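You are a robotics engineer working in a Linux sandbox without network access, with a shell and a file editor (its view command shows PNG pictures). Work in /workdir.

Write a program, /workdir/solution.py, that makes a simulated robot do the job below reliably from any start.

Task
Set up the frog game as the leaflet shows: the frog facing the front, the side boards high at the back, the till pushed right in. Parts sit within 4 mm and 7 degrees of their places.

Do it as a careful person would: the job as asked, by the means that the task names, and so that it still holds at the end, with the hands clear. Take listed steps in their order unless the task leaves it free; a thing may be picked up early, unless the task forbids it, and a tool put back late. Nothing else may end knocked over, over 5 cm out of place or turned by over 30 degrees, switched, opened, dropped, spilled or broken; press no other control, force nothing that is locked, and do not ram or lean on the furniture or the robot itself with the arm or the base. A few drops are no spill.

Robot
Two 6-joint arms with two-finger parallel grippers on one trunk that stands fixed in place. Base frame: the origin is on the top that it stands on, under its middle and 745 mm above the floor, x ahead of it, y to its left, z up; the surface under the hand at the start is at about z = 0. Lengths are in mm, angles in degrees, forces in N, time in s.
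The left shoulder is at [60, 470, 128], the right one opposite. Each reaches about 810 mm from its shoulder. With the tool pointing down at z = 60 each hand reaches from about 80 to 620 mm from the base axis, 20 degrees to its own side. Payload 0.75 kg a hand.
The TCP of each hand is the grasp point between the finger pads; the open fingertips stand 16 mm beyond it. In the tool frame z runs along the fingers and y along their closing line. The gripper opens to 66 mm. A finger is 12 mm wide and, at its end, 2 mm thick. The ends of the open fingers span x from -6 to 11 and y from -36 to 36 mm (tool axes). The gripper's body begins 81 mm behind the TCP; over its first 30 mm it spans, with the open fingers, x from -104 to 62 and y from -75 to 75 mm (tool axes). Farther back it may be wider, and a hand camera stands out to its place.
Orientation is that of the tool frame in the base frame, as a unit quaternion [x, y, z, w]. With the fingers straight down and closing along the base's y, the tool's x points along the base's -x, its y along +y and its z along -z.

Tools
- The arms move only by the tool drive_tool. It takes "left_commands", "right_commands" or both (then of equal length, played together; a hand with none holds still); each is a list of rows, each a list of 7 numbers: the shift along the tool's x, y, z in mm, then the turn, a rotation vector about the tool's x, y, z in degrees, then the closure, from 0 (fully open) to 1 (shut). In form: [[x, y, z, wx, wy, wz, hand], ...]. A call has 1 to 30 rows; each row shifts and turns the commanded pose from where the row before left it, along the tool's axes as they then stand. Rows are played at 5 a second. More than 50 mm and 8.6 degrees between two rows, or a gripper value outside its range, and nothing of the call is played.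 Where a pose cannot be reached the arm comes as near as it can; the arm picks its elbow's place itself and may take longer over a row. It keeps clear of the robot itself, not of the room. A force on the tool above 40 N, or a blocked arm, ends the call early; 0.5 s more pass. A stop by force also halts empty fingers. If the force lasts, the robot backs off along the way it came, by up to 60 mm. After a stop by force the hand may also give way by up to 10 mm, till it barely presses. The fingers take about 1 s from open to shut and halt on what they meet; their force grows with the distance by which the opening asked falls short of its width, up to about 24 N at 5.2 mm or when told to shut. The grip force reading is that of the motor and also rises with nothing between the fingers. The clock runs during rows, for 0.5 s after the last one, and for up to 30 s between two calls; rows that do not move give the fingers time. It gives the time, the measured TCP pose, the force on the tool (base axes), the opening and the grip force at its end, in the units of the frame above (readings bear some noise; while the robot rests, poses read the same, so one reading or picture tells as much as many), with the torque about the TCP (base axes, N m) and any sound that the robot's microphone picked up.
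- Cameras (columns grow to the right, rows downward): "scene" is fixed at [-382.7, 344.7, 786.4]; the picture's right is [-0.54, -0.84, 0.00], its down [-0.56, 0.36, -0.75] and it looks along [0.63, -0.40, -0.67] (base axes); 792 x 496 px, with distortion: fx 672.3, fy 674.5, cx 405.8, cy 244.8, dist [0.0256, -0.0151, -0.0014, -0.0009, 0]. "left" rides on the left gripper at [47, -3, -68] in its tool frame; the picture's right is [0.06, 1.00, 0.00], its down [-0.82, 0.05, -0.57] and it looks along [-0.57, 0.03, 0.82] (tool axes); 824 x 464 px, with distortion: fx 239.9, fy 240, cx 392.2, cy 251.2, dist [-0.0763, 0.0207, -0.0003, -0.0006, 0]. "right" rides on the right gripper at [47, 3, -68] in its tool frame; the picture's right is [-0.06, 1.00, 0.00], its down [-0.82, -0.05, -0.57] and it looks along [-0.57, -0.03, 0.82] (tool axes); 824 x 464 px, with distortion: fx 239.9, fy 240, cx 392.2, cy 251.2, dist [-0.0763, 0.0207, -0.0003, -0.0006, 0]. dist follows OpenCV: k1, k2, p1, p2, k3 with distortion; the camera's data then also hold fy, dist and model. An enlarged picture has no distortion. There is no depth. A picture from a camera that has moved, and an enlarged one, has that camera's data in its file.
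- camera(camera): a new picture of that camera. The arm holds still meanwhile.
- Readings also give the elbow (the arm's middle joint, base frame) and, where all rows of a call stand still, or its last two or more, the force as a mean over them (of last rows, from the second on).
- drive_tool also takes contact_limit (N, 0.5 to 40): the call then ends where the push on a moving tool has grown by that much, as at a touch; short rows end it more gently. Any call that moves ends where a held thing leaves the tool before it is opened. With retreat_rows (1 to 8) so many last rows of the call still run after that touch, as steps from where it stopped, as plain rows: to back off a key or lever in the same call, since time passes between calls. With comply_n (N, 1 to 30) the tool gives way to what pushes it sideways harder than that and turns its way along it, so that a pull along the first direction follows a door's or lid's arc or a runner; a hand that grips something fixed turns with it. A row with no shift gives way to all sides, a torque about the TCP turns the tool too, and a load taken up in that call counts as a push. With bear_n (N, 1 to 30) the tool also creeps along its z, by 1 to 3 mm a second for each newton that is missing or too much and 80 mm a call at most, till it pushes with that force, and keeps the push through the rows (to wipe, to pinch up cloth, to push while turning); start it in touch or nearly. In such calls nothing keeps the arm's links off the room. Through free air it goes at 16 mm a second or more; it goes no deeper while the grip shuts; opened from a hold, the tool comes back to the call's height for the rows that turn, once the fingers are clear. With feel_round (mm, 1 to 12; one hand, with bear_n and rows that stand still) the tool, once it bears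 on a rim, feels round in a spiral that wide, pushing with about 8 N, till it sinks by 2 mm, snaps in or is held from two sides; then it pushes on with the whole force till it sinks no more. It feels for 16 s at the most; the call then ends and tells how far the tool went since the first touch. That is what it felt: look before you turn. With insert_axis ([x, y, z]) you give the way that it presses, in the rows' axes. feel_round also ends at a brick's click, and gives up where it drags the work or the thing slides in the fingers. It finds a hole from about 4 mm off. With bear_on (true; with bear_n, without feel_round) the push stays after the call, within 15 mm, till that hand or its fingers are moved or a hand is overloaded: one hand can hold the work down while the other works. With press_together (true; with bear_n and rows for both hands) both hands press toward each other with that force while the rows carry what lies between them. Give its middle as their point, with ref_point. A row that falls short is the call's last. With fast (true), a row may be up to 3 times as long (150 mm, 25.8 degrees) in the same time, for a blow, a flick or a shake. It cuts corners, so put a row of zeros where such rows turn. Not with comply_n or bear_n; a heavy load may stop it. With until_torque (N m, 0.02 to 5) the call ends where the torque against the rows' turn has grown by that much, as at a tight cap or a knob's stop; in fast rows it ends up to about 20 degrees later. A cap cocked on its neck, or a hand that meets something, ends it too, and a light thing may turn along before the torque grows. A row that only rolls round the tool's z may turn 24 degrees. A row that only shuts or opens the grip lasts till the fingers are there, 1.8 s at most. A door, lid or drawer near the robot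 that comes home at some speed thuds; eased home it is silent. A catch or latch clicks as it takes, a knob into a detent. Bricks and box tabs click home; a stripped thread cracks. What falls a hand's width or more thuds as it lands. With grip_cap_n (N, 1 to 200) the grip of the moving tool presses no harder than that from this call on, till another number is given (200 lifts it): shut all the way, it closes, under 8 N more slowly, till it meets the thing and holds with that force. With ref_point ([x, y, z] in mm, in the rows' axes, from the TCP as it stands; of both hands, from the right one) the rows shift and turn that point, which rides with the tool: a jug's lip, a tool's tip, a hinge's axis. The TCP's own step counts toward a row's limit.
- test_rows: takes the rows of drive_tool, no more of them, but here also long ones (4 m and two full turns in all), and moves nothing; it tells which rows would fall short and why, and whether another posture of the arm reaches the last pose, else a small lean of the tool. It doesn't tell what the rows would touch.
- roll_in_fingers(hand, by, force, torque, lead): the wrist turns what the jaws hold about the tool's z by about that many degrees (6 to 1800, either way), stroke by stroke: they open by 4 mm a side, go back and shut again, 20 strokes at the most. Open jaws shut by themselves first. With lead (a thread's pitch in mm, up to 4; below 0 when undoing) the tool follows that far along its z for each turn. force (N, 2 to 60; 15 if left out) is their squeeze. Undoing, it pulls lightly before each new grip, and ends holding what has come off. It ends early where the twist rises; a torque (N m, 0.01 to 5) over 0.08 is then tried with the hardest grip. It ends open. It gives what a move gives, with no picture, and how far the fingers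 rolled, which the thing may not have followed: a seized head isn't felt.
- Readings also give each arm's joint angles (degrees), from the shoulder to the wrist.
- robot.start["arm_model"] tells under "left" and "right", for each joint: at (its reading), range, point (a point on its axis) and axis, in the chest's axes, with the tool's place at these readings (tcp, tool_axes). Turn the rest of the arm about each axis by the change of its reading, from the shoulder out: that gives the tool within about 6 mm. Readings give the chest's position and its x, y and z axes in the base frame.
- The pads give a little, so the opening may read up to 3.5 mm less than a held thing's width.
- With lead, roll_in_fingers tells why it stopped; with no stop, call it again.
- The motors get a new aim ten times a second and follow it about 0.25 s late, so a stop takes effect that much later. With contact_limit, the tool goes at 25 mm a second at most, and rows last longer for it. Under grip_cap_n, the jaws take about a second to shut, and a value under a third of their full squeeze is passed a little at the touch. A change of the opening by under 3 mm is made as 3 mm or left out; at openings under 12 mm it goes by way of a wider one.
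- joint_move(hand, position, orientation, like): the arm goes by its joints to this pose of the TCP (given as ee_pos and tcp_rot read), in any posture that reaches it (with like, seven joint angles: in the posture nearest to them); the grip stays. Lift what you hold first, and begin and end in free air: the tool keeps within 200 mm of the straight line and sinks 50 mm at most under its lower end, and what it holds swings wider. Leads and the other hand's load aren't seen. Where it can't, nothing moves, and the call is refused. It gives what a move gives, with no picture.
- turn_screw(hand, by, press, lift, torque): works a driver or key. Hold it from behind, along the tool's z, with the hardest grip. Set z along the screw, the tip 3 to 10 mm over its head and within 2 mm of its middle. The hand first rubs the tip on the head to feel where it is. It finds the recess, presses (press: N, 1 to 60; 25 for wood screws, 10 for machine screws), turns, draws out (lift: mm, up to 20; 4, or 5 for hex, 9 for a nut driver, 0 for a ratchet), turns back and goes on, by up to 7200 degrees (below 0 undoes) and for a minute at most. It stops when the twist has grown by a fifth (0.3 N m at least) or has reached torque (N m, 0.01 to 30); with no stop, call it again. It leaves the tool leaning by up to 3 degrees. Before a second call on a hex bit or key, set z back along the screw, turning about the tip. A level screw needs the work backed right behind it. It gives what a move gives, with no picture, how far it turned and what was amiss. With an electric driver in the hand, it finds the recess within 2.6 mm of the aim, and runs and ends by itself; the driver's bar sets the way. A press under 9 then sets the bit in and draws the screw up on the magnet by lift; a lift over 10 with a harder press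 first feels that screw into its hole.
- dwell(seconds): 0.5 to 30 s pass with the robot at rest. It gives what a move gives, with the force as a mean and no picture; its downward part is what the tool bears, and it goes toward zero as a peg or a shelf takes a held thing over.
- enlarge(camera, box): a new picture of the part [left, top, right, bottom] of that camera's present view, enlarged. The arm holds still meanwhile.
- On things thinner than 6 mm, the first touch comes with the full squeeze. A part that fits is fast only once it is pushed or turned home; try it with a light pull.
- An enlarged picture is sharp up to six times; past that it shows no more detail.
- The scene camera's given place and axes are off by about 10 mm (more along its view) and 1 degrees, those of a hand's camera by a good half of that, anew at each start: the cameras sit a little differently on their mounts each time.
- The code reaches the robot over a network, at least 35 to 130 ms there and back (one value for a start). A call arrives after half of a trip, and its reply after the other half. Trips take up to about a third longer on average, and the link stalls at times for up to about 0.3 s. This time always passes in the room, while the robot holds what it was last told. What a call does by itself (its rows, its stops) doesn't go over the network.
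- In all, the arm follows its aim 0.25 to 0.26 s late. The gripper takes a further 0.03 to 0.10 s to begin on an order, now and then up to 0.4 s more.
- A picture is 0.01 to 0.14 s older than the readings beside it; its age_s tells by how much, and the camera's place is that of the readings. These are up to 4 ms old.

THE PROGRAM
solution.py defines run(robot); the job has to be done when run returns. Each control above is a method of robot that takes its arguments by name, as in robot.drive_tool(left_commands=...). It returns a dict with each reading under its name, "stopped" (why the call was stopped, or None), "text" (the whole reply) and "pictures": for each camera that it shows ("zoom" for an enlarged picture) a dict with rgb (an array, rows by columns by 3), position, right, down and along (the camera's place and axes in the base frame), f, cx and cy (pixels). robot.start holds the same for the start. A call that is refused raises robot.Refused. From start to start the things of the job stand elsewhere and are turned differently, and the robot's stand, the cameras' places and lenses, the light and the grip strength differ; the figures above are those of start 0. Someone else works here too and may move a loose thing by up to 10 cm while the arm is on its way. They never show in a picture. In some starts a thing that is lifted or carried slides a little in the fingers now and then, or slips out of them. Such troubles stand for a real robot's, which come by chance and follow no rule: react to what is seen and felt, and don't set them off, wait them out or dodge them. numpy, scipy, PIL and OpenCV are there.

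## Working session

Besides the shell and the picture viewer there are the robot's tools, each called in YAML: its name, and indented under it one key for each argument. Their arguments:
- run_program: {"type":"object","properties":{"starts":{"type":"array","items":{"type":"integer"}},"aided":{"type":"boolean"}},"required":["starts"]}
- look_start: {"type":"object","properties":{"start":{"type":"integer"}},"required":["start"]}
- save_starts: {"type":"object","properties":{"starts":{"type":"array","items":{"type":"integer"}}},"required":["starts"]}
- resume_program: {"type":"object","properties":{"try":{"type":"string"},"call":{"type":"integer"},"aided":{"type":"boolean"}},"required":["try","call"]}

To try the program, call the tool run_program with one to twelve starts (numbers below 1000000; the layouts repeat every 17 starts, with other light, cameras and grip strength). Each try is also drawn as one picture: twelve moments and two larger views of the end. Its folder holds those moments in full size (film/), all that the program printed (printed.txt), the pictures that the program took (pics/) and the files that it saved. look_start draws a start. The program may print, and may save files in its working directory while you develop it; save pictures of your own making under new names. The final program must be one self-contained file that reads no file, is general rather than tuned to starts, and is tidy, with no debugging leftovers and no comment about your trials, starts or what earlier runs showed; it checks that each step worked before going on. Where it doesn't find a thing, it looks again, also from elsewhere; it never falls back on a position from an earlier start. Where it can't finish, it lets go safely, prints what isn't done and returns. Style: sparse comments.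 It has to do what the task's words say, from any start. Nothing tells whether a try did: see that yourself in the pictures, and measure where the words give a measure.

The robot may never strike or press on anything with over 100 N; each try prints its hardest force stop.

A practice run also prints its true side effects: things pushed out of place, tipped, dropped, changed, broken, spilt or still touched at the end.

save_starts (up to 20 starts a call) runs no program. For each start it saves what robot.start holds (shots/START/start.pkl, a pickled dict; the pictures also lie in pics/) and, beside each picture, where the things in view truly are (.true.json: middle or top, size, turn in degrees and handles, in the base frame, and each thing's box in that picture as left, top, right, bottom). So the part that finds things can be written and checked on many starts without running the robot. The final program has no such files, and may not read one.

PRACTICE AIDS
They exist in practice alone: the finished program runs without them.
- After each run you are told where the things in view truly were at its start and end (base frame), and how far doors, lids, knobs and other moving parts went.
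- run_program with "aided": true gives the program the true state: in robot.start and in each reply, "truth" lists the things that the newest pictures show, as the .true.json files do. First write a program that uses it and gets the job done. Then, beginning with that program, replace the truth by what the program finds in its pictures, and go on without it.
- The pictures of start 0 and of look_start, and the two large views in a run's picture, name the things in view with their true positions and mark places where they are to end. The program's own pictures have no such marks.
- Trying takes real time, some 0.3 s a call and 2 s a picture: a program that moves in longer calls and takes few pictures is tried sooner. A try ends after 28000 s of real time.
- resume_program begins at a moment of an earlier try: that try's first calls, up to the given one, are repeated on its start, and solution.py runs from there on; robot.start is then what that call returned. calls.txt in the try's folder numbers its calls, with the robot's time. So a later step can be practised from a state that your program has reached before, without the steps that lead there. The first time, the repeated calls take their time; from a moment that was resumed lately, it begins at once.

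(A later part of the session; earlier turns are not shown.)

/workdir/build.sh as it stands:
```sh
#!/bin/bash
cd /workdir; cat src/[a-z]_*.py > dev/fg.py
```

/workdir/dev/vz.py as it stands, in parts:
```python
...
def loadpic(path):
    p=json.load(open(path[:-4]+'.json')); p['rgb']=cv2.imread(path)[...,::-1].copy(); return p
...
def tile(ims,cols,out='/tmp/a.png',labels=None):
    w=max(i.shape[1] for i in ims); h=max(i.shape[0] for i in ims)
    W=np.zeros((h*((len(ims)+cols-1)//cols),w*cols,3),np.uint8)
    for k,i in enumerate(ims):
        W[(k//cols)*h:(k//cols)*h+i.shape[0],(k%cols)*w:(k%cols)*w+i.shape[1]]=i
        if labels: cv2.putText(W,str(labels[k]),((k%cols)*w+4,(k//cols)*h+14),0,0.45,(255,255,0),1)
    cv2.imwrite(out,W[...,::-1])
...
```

run_program:
  starts: [1,4,6,8,10,15]
  aided: true

```text
start 1: the program crashed; ended at 8 s after 17 calls; force stops 0; side effects: none; picture: runs/005_start1/film.png
truly, at the start (base frame, mm): frog game cabinet middle [233.0, 6.0, 48.0], turned -76.0 degrees; arched back board middle [345.0, 224.0, 66.0], turned -14.0 degrees; sloping side board middle [365.0, 306.0, 46.0], turned -14.0 degrees; little bridge middle [271.0, -423.0, 19.0], turned -75.0 degrees; sloping side board middle [355.0, 265.0, 46.0], turned -14.0 degrees; little bridge middle [394.0, -361.0, 19.0], turned -111.0 degrees; brass frog middle [334.0, -228.0, 29.0], turned -73.0 degrees; paddle wheel middle [330.0, -331.0, 15.0], turned -22.0 degrees; token till middle [192.0, -299.0, 21.0], turned -82.0 degrees; board rest middle [355.0, 265.0, 12.0], turned -104.0 degrees; game leaflet middle [547.0, -436.0, 133.0], turned -89.0 degrees; brass polish tin middle [565.0, 470.0, 55.0], turned -80.0 degrees
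truly, at the end (base frame, mm): frog game cabinet middle [233.0, 6.0, 48.0], turned -76.0 degrees; arched back board middle [345.0, 224.0, 66.0], turned -14.0 degrees; sloping side board middle [365.0, 306.0, 46.0], turned -14.0 degrees; little bridge middle [271.0, -423.0, 19.0], turned -75.0 degrees; sloping side board middle [355.0, 265.0, 46.0], turned -14.0 degrees; little bridge middle [394.0, -361.0, 19.0], turned -111.0 degrees; brass frog middle [334.0, -228.0, 29.0], turned -73.0 degrees; paddle wheel middle [330.0, -331.0, 15.0], turned -22.0 degrees; token till middle [192.0, -299.0, 21.0], turned -82.0 degrees; brass polish tin middle [565.0, 470.0, 55.0], turned -80.0 degrees; game leaflet middle [547.0, -436.0, 133.0], turned -89.0 degrees; board rest middle [355.0, 265.0, 12.0], turned -104.0 degrees
[{'name': 'frog game cabinet', 'centre': [233.0, 6.0, 48.0], 'size': [280.0, 220.0, 96.0], 'yaw': -76.0, 'tilt': 0, 'foot_top_z': [0.0, 96.0]}, {'name': 'arched back board', 'centre': [345.0, 224.0, 66.0], 'size': [236.0, 6.0, 115.0], 'yaw': -14.0, 'tilt': 0, 'foot_top_z': [9.0, 124.0]}, {'name': 'sloping side board', 'centre': [365.0, 306.0, 46.0], 'size': [172.0, 6.0, 75.0], 'yaw': -14.0, 'tilt': 0, 'foot_top_z': [9.0, 84.0]}, {'name': 'little bridge', 'centre': [271.0, -423.0, 19.0], 'size': [74.0, 18.0, 38.0], 'yaw': -75.0, 'tilt': 0, 'foot_top_z': [0.0, 39.0]}, {'name': 'sloping side board', 'centre': [355.0, 265.0, 46.0], 'size': [172.0, 6.0, 75.0], 'yaw': -14.0, 'tilt': 0, 'foot_top_z': [9.0, 84.0]}, {'name': 'little bridge', 'centre': [394.0, -361.0, 19.0], 'size': [74.0, 18.0, 38.0], 'yaw': -111.0, 'tilt': 0, 'foot_top_z': [0.0, 39.0]}, {'name': 'brass frog', 'centre': [334.0, -228.0, 29.0], 'size': [54.0, 61.0, 57.0], 'yaw': -73.0, 'tilt': 0, 'foot_top_z':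 [0.0, 57.0]}, {'name': 'paddle wheel', 'centre': [330.0, -331.0, 15.0], 'size': [29.0, 29.0, 58.0], 'yaw': -22.0, 'tilt': 90, 'foot_top_z': [0.0, 29.0]}, {'name': 'token till', 'centre': [192.0, -299.0, 21.0], 'size': [116.0, 112.0, 42.0], 'yaw': -82.0, 'tilt': 0, 'foot_top_z': [0.0, 42.0]}, {'name': 'board rest', 'centre': [355.0, 265.0, 12.0], 'size': [120.0, 150.0, 24.0], 'yaw': -104.0, 'tilt': 0, 'foot_top_z': [0.0, 24.0]}, {'name': 'game leaflet', 'centre': [547.0, -436.0, 133.0], 'size': [420.0, 193.0, 265.0], 'yaw': -89.0, 'tilt': 0, 'foot_top_z': [0.0, 265.0]}, {'name': 'brass polish tin', 'centre': [565.0, 470.0, 55.0], 'size': [74.0, 74.0, 110.0], 'yaw': -80.0, 'tilt': 0, 'foot_top_z': [0.0, 110.0]}]
Traceback (most recent call last):
  File "solution.py", line 22, in run
    z=robot.enlarge(camera='scene',box=bx([0,0,50],200)); x.shots.append(('mast','scene',z['pictures']['zoom'],None,c))
Refused: 512 is not a number from 0 to 496

start 4: the program crashed; ended at 10 s after 17 calls; force stops 0; side effects: none; picture: runs/005_start4/film.png
truly, at the start (base frame, mm): frog game cabinet middle [199.0, -40.0, 48.0], turned -91.0 degrees; arched back board middle [400.0, 191.0, 66.0], turned 27.0 degrees; sloping side board middle [362.0, 266.0, 46.0], turned 27.0 degrees; little bridge middle [270.0, -295.0, 19.0], turned -68.0 degrees; sloping side board middle [381.0, 228.0, 46.0], turned 27.0 degrees; little bridge middle [344.0, -381.0, 19.0], turned -110.0 degrees; brass frog middle [375.0, -282.0, 29.0], turned -61.0 degrees; paddle wheel middle [253.0, -446.0, 15.0], turned -14.0 degrees; token till middle [157.0, -308.0, 21.0], turned -106.0 degrees; board rest middle [381.0, 228.0, 12.0], turned -63.0 degrees; game leaflet middle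 [537.0, -457.0, 133.0], turned -91.0 degrees
truly, at the end (base frame, mm): frog game cabinet middle [199.0, -40.0, 48.0], turned -91.0 degrees; arched back board middle [400.0, 191.0, 66.0], turned 27.0 degrees; sloping side board middle [362.0, 266.0, 46.0], turned 27.0 degrees; little bridge middle [270.0, -295.0, 19.0], turned -68.0 degrees; sloping side board middle [381.0, 228.0, 46.0], turned 27.0 degrees; little bridge middle [344.0, -381.0, 19.0], turned -110.0 degrees; brass frog middle [375.0, -282.0, 29.0], turned -61.0 degrees; paddle wheel middle [253.0, -446.0, 15.0], turned -14.0 degrees; token till middle [157.0, -308.0, 21.0], turned -106.0 degrees; brass polish tin middle [565.0, 470.0, 55.0], turned -80.0 degrees; game leaflet middle [537.0, -457.0, 133.0], turned -91.0 degrees; board rest middle [381.0, 228.0, 12.0], turned -63.0 degrees
[{'name': 'frog game cabinet', 'centre': [199.0, -40.0, 48.0], 'size': [280.0, 220.0, 96.0], 'yaw': -91.0, 'tilt': 0, 'foot_top_z': [0.0, 96.0]}, {'name': 'arched back board', 'centre': [400.0, 191.0, 66.0], 'size': [236.0, 6.0, 115.0], 'yaw': 27.0, 'tilt': 0, 'foot_top_z': [9.0, 124.0]}, {'name': 'sloping side board', 'centre': [362.0, 266.0, 46.0], 'size': [172.0, 6.0, 75.0], 'yaw': 27.0, 'tilt': 0, 'foot_top_z': [9.0, 84.0]}, {'name': 'little bridge', 'centre': [270.0, -295.0, 19.0], 'size': [74.0, 18.0, 38.0], 'yaw': -68.0, 'tilt': 0, 'foot_top_z': [0.0, 39.0]}, {'name': 'sloping side board', 'centre': [381.0, 228.0, 46.0], 'size': [172.0, 6.0, 75.0], 'yaw': 27.0, 'tilt': 0, 'foot_top_z': [9.0, 84.0]}, {'name': 'little bridge', 'centre': [344.0, -381.0, 19.0], 'size': [74.0, 18.0, 38.0], 'yaw': -110.0, 'tilt': 0, 'foot_top_z': [0.0, 39.0]}, {'name': 'brass frog', 'centre': [375.0, -282.0, 29.0], 'size': [54.0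, 61.0, 57.0], 'yaw': -61.0, 'tilt': 0, 'foot_top_z': [0.0, 57.0]}, {'name': 'paddle wheel', 'centre': [253.0, -446.0, 15.0], 'size': [29.0, 29.0, 58.0], 'yaw': -14.0, 'tilt': 90, 'foot_top_z': [0.0, 29.0]}, {'name': 'token till', 'centre': [157.0, -308.0, 21.0], 'size': [116.0, 112.0, 42.0], 'yaw': -106.0, 'tilt': 0, 'foot_top_z': [0.0, 42.0]}, {'name': 'board rest', 'centre': [381.0, 228.0, 12.0], 'size': [120.0, 150.0, 24.0], 'yaw': -63.0, 'tilt': 0, 'foot_top_z': [0.0, 24.0]}, {'name': 'game leaflet', 'centre': [537.0, -457.0, 133.0], 'size': [420.0, 193.0, 265.0], 'yaw': -91.0, 'tilt': 0, 'foot_top_z': [0.0, 265.0]}]
Traceback (most recent call last):
  File "solution.py", line 22, in run
    z=robot.enlarge(camera='scene',box=bx([0,0,50],200)); x.shots.append(('mast','scene',z['pictures']['zoom'],None,c))
Refused: 548 is not a number from 0 to 496

start 6: the program ran to its end; ended at 8 s after 17 calls; force stops 0; side effects: none; picture: runs/005_start6/film.png
truly, at the start (base frame, mm): frog game cabinet middle [225.0, 16.0, 48.0], turned -82.0 degrees; arched back board middle [306.0, 236.0, 66.0], turned -10.0 degrees; sloping side board middle [320.0, 319.0, 46.0], turned -10.0 degrees; little bridge middle [235.0, -341.0, 19.0], turned -90.0 degrees; sloping side board middle [313.0, 277.0, 46.0], turned -10.0 degrees; little bridge middle [301.0, -348.0, 19.0], turned -63.0 degrees; brass frog middle [319.0, -244.0, 29.0], turned -99.0 degrees; paddle wheel middle [158.0, -340.0, 15.0], turned -15.0 degrees; token till middle [103.0, -226.0, 21.0], turned -83.0 degrees; board rest middle [313.0, 277.0, 12.0], turned -100.0 degrees; game leaflet middle [475.0, -392.0, 133.0], turned -90.0 degrees; brass polish tin middle [515.0,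 520.0, 55.0], turned -80.0 degrees
truly, at the end (base frame, mm): frog game cabinet middle [225.0, 16.0, 48.0], turned -82.0 degrees; arched back board middle [306.0, 236.0, 66.0], turned -10.0 degrees; sloping side board middle [320.0, 319.0, 46.0], turned -10.0 degrees; little bridge middle [235.0, -341.0, 19.0], turned -90.0 degrees; sloping side board middle [313.0, 277.0, 46.0], turned -10.0 degrees; little bridge middle [301.0, -348.0, 19.0], turned -63.0 degrees; brass frog middle [319.0, -244.0, 29.0], turned -99.0 degrees; paddle wheel middle [158.0, -340.0, 15.0], turned -15.0 degrees; token till middle [103.0, -226.0, 21.0], turned -83.0 degrees; brass polish tin middle [515.0, 520.0, 55.0], turned -80.0 degrees; game leaflet middle [475.0, -392.0, 133.0], turned -90.0 degrees; board rest middle [313.0, 277.0, 12.0], turned -100.0 degrees
[{'name': 'frog game cabinet', 'centre': [225.0, 16.0, 48.0], 'size': [280.0, 220.0, 96.0], 'yaw': -82.0, 'tilt': 0, 'foot_top_z': [0.0, 96.0]}, {'name': 'arched back board', 'centre': [306.0, 236.0, 66.0], 'size': [236.0, 6.0, 115.0], 'yaw': -10.0, 'tilt': 0, 'foot_top_z': [9.0, 124.0]}, {'name': 'sloping side board', 'centre': [320.0, 319.0, 46.0], 'size': [172.0, 6.0, 75.0], 'yaw': -10.0, 'tilt': 0, 'foot_top_z': [9.0, 84.0]}, {'name': 'little bridge', 'centre': [235.0, -341.0, 19.0], 'size': [74.0, 18.0, 38.0], 'yaw': -90.0, 'tilt': 0, 'foot_top_z': [0.0, 39.0]}, {'name': 'sloping side board', 'centre': [313.0, 277.0, 46.0], 'size': [172.0, 6.0, 75.0], 'yaw': -10.0, 'tilt': 0, 'foot_top_z': [9.0, 84.0]}, {'name': 'little bridge', 'centre': [301.0, -348.0, 19.0], 'size': [74.0, 18.0, 38.0], 'yaw': -63.0, 'tilt': 0, 'foot_top_z': [0.0, 39.0]}, {'name': 'brass frog', 'centre': [319.0, -244.0, 29.0], 'size': [54.0, 61.0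, 57.0], 'yaw': -99.0, 'tilt': 0, 'foot_top_z': [0.0, 57.0]}, {'name': 'paddle wheel', 'centre': [158.0, -340.0, 15.0], 'size': [29.0, 29.0, 58.0], 'yaw': -15.0, 'tilt': 90, 'foot_top_z': [0.0, 29.0]}, {'name': 'token till', 'centre': [103.0, -226.0, 21.0], 'size': [116.0, 112.0, 42.0], 'yaw': -83.0, 'tilt': 0, 'foot_top_z': [0.0, 42.0]}, {'name': 'board rest', 'centre': [313.0, 277.0, 12.0], 'size': [120.0, 150.0, 24.0], 'yaw': -100.0, 'tilt': 0, 'foot_top_z': [0.0, 24.0]}, {'name': 'game leaflet', 'centre': [475.0, -392.0, 133.0], 'size': [420.0, 193.0, 265.0], 'yaw': -90.0, 'tilt': 0, 'foot_top_z': [0.0, 265.0]}, {'name': 'brass polish tin', 'centre': [515.0, 520.0, 55.0], 'size': [74.0, 74.0, 110.0], 'yaw': -80.0, 'tilt': 0, 'foot_top_z': [0.0, 110.0]}]

start 8: the program ran to its end; ended at 9 s after 17 calls; force stops 0; side effects: none; picture: runs/005_start8/film.png
truly, at the start (base frame, mm): frog game cabinet middle [186.0, -78.0, 48.0], turned -92.0 degrees; arched back board middle [229.0, 171.0, 66.0], turned -14.0 degrees; sloping side board middle [248.0, 252.0, 46.0], turned -14.0 degrees; little bridge middle [115.0, -328.0, 19.0], turned -73.0 degrees; sloping side board middle [239.0, 212.0, 46.0], turned -14.0 degrees; little bridge middle [326.0, -455.0, 19.0], turned -90.0 degrees; brass frog middle [421.0, -231.0, 29.0], turned -83.0 degrees; paddle wheel middle [267.0, -502.0, 15.0], turned 5.0 degrees; token till middle [262.0, -310.0, 21.0], turned -80.0 degrees; board rest middle [239.0, 212.0, 12.0], turned -104.0 degrees; game leaflet middle [495.0, -502.0, 133.0], turned -90.0 degrees; brass polish tin middle [515.0, 420.0, 55.0], turned -80.0 degrees
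truly, at the end (base frame, mm): frog game cabinet middle [186.0, -78.0, 48.0], turned -92.0 degrees; arched back board middle [229.0, 171.0, 66.0], turned -14.0 degrees; sloping side board middle [248.0, 252.0, 46.0], turned -14.0 degrees; little bridge middle [115.0, -328.0, 19.0], turned -73.0 degrees; sloping side board middle [239.0, 212.0, 46.0], turned -14.0 degrees; little bridge middle [326.0, -455.0, 19.0], turned -90.0 degrees; brass frog middle [421.0, -231.0, 29.0], turned -83.0 degrees; paddle wheel middle [267.0, -502.0, 15.0], turned 5.0 degrees; token till middle [262.0, -310.0, 21.0], turned -80.0 degrees; brass polish tin middle [515.0, 420.0, 55.0], turned -80.0 degrees; game leaflet middle [495.0, -502.0, 133.0], turned -90.0 degrees
[{'name': 'frog game cabinet', 'centre': [186.0, -78.0, 48.0], 'size': [280.0, 220.0, 96.0], 'yaw': -92.0, 'tilt': 0, 'foot_top_z': [0.0, 96.0]}, {'name': 'arched back board', 'centre': [229.0, 171.0, 66.0], 'size': [236.0, 6.0, 115.0], 'yaw': -14.0, 'tilt': 0, 'foot_top_z': [9.0, 124.0]}, {'name': 'sloping side board', 'centre': [248.0, 252.0, 46.0], 'size': [172.0, 6.0, 75.0], 'yaw': -14.0, 'tilt': 0, 'foot_top_z': [9.0, 84.0]}, {'name': 'little bridge', 'centre': [115.0, -328.0, 19.0], 'size': [74.0, 18.0, 38.0], 'yaw': -73.0, 'tilt': 0, 'foot_top_z': [0.0, 39.0]}, {'name': 'sloping side board', 'centre': [239.0, 212.0, 46.0], 'size': [172.0, 6.0, 75.0], 'yaw': -14.0, 'tilt': 0, 'foot_top_z': [9.0, 84.0]}, {'name': 'little bridge', 'centre': [326.0, -455.0, 19.0], 'size': [74.0, 18.0, 38.0], 'yaw': -90.0, 'tilt': 0, 'foot_top_z': [0.0, 39.0]}, {'name': 'brass frog', 'centre': [421.0, -231.0, 29.0], 'size': [54.0, 61.0, 57.0], 'yaw': -83.0, 'tilt': 0, 'foot_top_z': [0.0, 57.0]}, {'name': 'paddle wheel', 'centre': [267.0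, -502.0, 15.0], 'size': [29.0, 29.0, 58.0], 'yaw': 5.0, 'tilt': 90, 'foot_top_z': [0.0, 29.0]}, {'name': 'token till', 'centre': [262.0, -310.0, 21.0], 'size': [116.0, 112.0, 42.0], 'yaw': -80.0, 'tilt': 0, 'foot_top_z': [0.0, 42.0]}, {'name': 'board rest', 'centre': [239.0, 212.0, 12.0], 'size': [120.0, 150.0, 24.0], 'yaw': -104.0, 'tilt': 0, 'foot_top_z': [0.0, 24.0]}, {'name': 'game leaflet', 'centre': [495.0, -502.0, 133.0], 'size': [420.0, 193.0, 265.0], 'yaw': -90.0, 'tilt': 0, 'foot_top_z': [0.0, 265.0]}, {'name': 'brass polish tin', 'centre': [515.0, 420.0, 55.0], 'size': [74.0, 74.0, 110.0], 'yaw': -80.0, 'tilt': 0, 'foot_top_z': [0.0, 110.0]}]

start 10: the program ran to its end; ended at 9 s after 17 calls; force stops 0; side effects: none; picture: runs/005_start10/film.png
truly, at the start (base frame, mm): frog game cabinet middle [210.0, -31.0, 48.0], turned -84.0 degrees; arched back board middle [336.0, 212.0, 66.0], turned 35.0 degrees; sloping side board middle [288.0, 281.0, 46.0], turned 35.0 degrees; little bridge middle [293.0, -327.0, 19.0], turned -77.0 degrees; sloping side board middle [312.0, 247.0, 46.0], turned 35.0 degrees; little bridge middle [329.0, -456.0, 19.0], turned -123.0 degrees; brass frog middle [372.0, -300.0, 29.0], turned -79.0 degrees; paddle wheel middle [215.0, -436.0, 15.0], turned 25.0 degrees; token till middle [131.0, -283.0, 21.0], turned -103.0 degrees; board rest middle [312.0, 247.0, 12.0], turned -55.0 degrees; game leaflet middle [533.0, -410.0, 133.0], turned -90.0 degrees; brass polish tin middle [565.0, 470.0, 55.0], turned -80.0 degrees
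truly, at the end (base frame, mm): frog game cabinet middle [210.0, -31.0, 48.0], turned -84.0 degrees; arched back board middle [336.0, 212.0, 66.0], turned 35.0 degrees; sloping side board middle [288.0, 281.0, 46.0], turned 35.0 degrees; little bridge middle [293.0, -327.0, 19.0], turned -77.0 degrees; sloping side board middle [312.0, 247.0, 46.0], turned 35.0 degrees; little bridge middle [329.0, -456.0, 19.0], turned -123.0 degrees; brass frog middle [372.0, -300.0, 29.0], turned -79.0 degrees; paddle wheel middle [215.0, -436.0, 15.0], turned 25.0 degrees; token till middle [131.0, -283.0, 21.0], turned -103.0 degrees; brass polish tin middle [565.0, 470.0, 55.0], turned -80.0 degrees; game leaflet middle [533.0, -410.0, 133.0], turned -90.0 degrees; board rest middle [312.0, 247.0, 12.0], turned -55.0 degrees
[{'name': 'frog game cabinet', 'centre': [210.0, -31.0, 48.0], 'size': [280.0, 220.0, 96.0], 'yaw': -84.0, 'tilt': 0, 'foot_top_z': [0.0, 96.0]}, {'name': 'arched back board', 'centre': [336.0, 212.0, 66.0], 'size': [236.0, 6.0, 115.0], 'yaw': 35.0, 'tilt': 0, 'foot_top_z': [9.0, 124.0]}, {'name': 'sloping side board', 'centre': [288.0, 281.0, 46.0], 'size': [172.0, 6.0, 75.0], 'yaw': 35.0, 'tilt': 0, 'foot_top_z': [9.0, 84.0]}, {'name': 'little bridge', 'centre': [293.0, -327.0, 19.0], 'size': [74.0, 18.0, 38.0], 'yaw': -77.0, 'tilt': 0, 'foot_top_z': [0.0, 39.0]}, {'name': 'sloping side board', 'centre': [312.0, 247.0, 46.0], 'size': [172.0, 6.0, 75.0], 'yaw': 35.0, 'tilt': 0, 'foot_top_z': [9.0, 84.0]}, {'name': 'little bridge', 'centre': [329.0, -456.0, 19.0], 'size': [74.0, 18.0, 38.0], 'yaw': -123.0, 'tilt': 0, 'foot_top_z': [0.0, 39.0]}, {'name': 'brass frog', 'centre': [372.0, -300.0, 29.0], 'size': [54.0, 61.0, 57.0], 'yaw': -79.0, 'tilt': 0, 'foot_top_z':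 [0.0, 57.0]}, {'name': 'paddle wheel', 'centre': [215.0, -436.0, 15.0], 'size': [29.0, 29.0, 58.0], 'yaw': 25.0, 'tilt': 90, 'foot_top_z': [0.0, 29.0]}, {'name': 'token till', 'centre': [131.0, -283.0, 21.0], 'size': [116.0, 112.0, 42.0], 'yaw': -103.0, 'tilt': 0, 'foot_top_z': [0.0, 42.0]}, {'name': 'board rest', 'centre': [312.0, 247.0, 12.0], 'size': [120.0, 150.0, 24.0], 'yaw': -55.0, 'tilt': 0, 'foot_top_z': [0.0, 24.0]}, {'name': 'game leaflet', 'centre': [533.0, -410.0, 133.0], 'size': [420.0, 193.0, 265.0], 'yaw': -90.0, 'tilt': 0, 'foot_top_z': [0.0, 265.0]}, {'name': 'brass polish tin', 'centre': [565.0, 470.0, 55.0], 'size': [74.0, 74.0, 110.0], 'yaw': -80.0, 'tilt': 0, 'foot_top_z': [0.0, 110.0]}]

start 15: the program ran to its end; ended at 10 s after 17 calls; force stops 0; side effects: none; picture: runs/005_start15/film.png
truly, at the start (base frame, mm): frog game cabinet middle [221.0, -15.0, 48.0], turned -78.0 degrees; arched back board middle [398.0, 210.0, 66.0], turned -10.0 degrees; sloping side board middle [412.0, 293.0, 46.0], turned -10.0 degrees; little bridge middle [364.0, -390.0, 19.0], turned -92.0 degrees; sloping side board middle [405.0, 252.0, 46.0], turned -10.0 degrees; little bridge middle [414.0, -350.0, 19.0], turned -117.0 degrees; brass frog middle [411.0, -238.0, 29.0], turned -67.0 degrees; paddle wheel middle [296.0, -460.0, 15.0], turned 10.0 degrees; token till middle [241.0, -300.0, 21.0], turned -116.0 degrees; board rest middle [405.0, 252.0, 12.0], turned -100.0 degrees; game leaflet middle [578.0, -434.0, 133.0], turned -93.0 degrees
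truly, at the end (base frame, mm): frog game cabinet middle [221.0, -15.0, 48.0], turned -78.0 degrees; arched back board middle [398.0, 210.0, 66.0], turned -10.0 degrees; sloping side board middle [412.0, 293.0, 46.0], turned -10.0 degrees; little bridge middle [364.0, -390.0, 19.0], turned -92.0 degrees; sloping side board middle [405.0, 252.0, 46.0], turned -10.0 degrees; little bridge middle [414.0, -350.0, 19.0], turned -117.0 degrees; brass frog middle [411.0, -238.0, 29.0], turned -67.0 degrees; paddle wheel middle [296.0, -460.0, 15.0], turned 10.0 degrees; token till middle [241.0, -300.0, 21.0], turned -116.0 degrees; brass polish tin middle [615.0, 470.0, 55.0], turned -80.0 degrees; board rest middle [405.0, 252.0, 12.0], turned -100.0 degrees; game leaflet middle [578.0, -434.0, 133.0], turned -93.0 degrees
[{'name': 'frog game cabinet', 'centre': [221.0, -15.0, 48.0], 'size': [280.0, 220.0, 96.0], 'yaw': -78.0, 'tilt': 0, 'foot_top_z': [0.0, 96.0]}, {'name': 'arched back board', 'centre': [398.0, 210.0, 66.0], 'size': [236.0, 6.0, 115.0], 'yaw': -10.0, 'tilt': 0, 'foot_top_z': [9.0, 124.0]}, {'name': 'sloping side board', 'centre': [412.0, 293.0, 46.0], 'size': [172.0, 6.0, 75.0], 'yaw': -10.0, 'tilt': 0, 'foot_top_z': [9.0, 84.0]}, {'name': 'little bridge', 'centre': [364.0, -390.0, 19.0], 'size': [74.0, 18.0, 38.0], 'yaw': -92.0, 'tilt': 0, 'foot_top_z': [0.0, 39.0]}, {'name': 'sloping side board', 'centre': [405.0, 252.0, 46.0], 'size': [172.0, 6.0, 75.0], 'yaw': -10.0, 'tilt': 0, 'foot_top_z': [9.0, 84.0]}, {'name': 'little bridge', 'centre': [414.0, -350.0, 19.0], 'size': [74.0, 18.0, 38.0], 'yaw': -117.0, 'tilt': 0, 'foot_top_z': [0.0, 39.0]}, {'name': 'brass frog', 'centre': [411.0, -238.0, 29.0], 'size': [54.0, 61.0, 57.0], 'yaw': -67.0, 'tilt': 0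, 'foot_top_z': [0.0, 57.0]}, {'name': 'paddle wheel', 'centre': [296.0, -460.0, 15.0], 'size': [29.0, 29.0, 58.0], 'yaw': 10.0, 'tilt': 90, 'foot_top_z': [0.0, 29.0]}, {'name': 'token till', 'centre': [241.0, -300.0, 21.0], 'size': [116.0, 112.0, 42.0], 'yaw': -116.0, 'tilt': 0, 'foot_top_z': [0.0, 42.0]}, {'name': 'board rest', 'centre': [405.0, 252.0, 12.0], 'size': [120.0, 150.0, 24.0], 'yaw': -100.0, 'tilt': 0, 'foot_top_z': [0.0, 24.0]}, {'name': 'game leaflet', 'centre': [578.0, -434.0, 133.0], 'size': [420.0, 193.0, 265.0], 'yaw': -93.0, 'tilt': 0, 'foot_top_z': [0.0, 265.0]}]
```

```bash
cd /workdir
ls runs/005_start1/pics/*.png | xargs -n1 basename | tr '\n' ' '; cat > /tmp/t.py <<'E'
import sys; sys.path.insert(0,'/workdir/dev')
from vz import *
def zooms(s): return sorted(glob.glob(f'/workdir/runs/005_start{s}/pics/*zoom.png'))
ims=[]
for k in (6,7,3,8):
    for s in (1,4,6,10):
        im=loadpic(zooms(s)[k])['rgb']; im=im[50:450,196:596] if k!=8 else cv2.resize(im[0:498,100:700],(400,332))
        ims.append(np.clip(im*1.3,0,255).astype(np.uint8))
tile(ims,4)
E
python3 /tmp/t.py
```

```text
000_left.png 000_right.png 000_scene.png 004_scene.png 005_zoom.png 006_zoom.png 007_zoom.png 008_zoom.png 009_zoom.png 010_zoom.png 011_zoom.png 012_zoom.png 013_zoom.png 014_zoom.png 015_zoom.png 016_zoom.png 017_zoom.png 
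```

View /tmp/a.png

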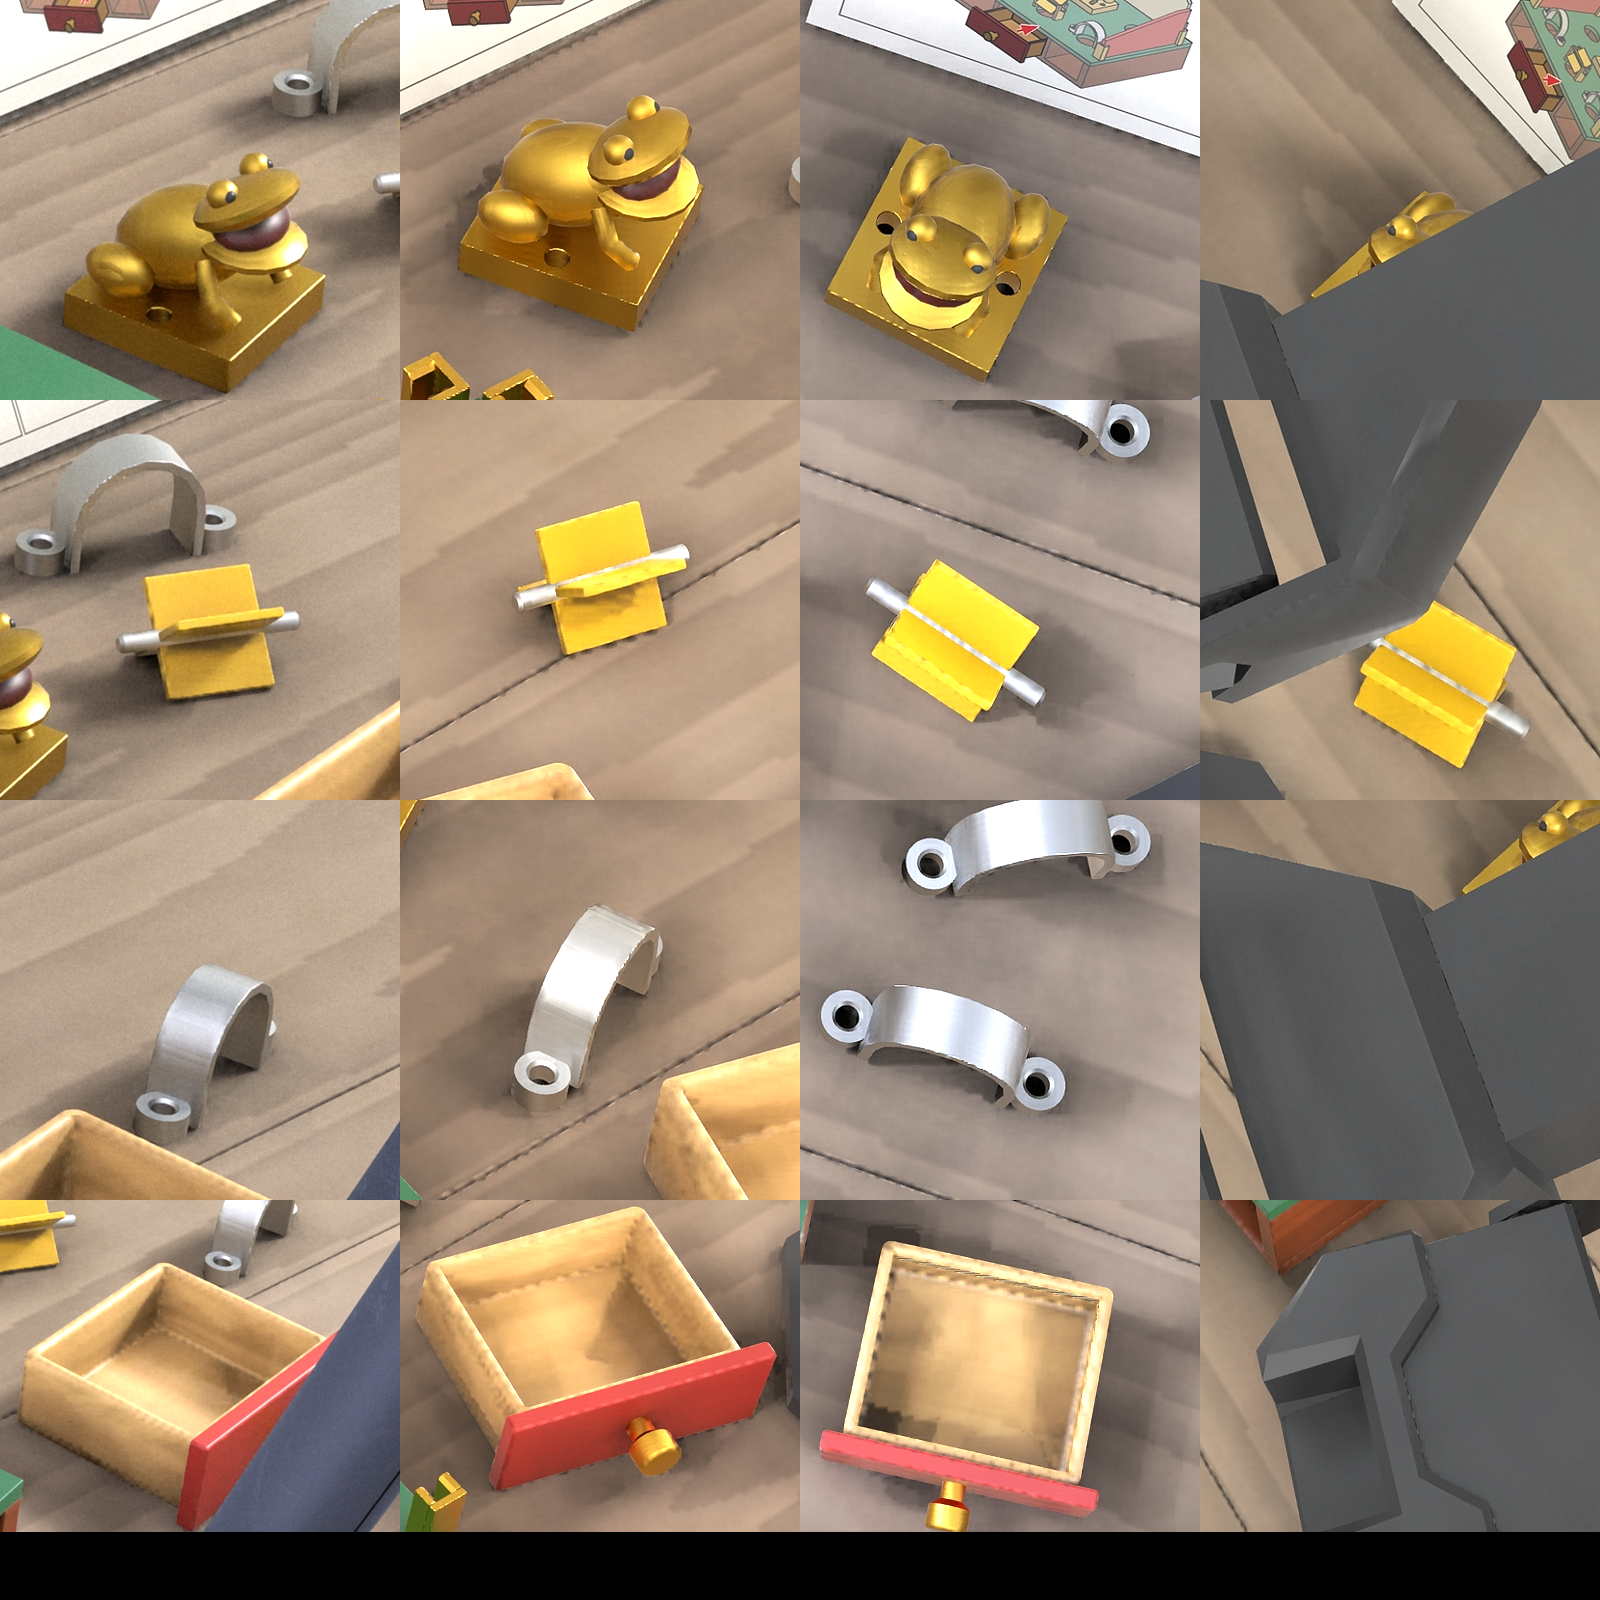

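```bash
cd /workdir; cat > /tmp/t.py <<'E'
import sys; sys.path.insert(0,'/workdir/dev')
from vz import *
def zooms(s): return sorted(glob.glob(f'/workdir/runs/005_start{s}/pics/*zoom.png'))
ims=[]
for s,k in ((10,1),(4,2),(8,2),(15,-5),(15,-4),(8,-1)):
        im=loadpic(zooms(s)[k])['rgb']
        ims.append(np.clip(im*1.3,0,255).astype(np.uint8))
tile(ims,2)
E
python3 /tmp/t.py
```

```text
(no output)
```

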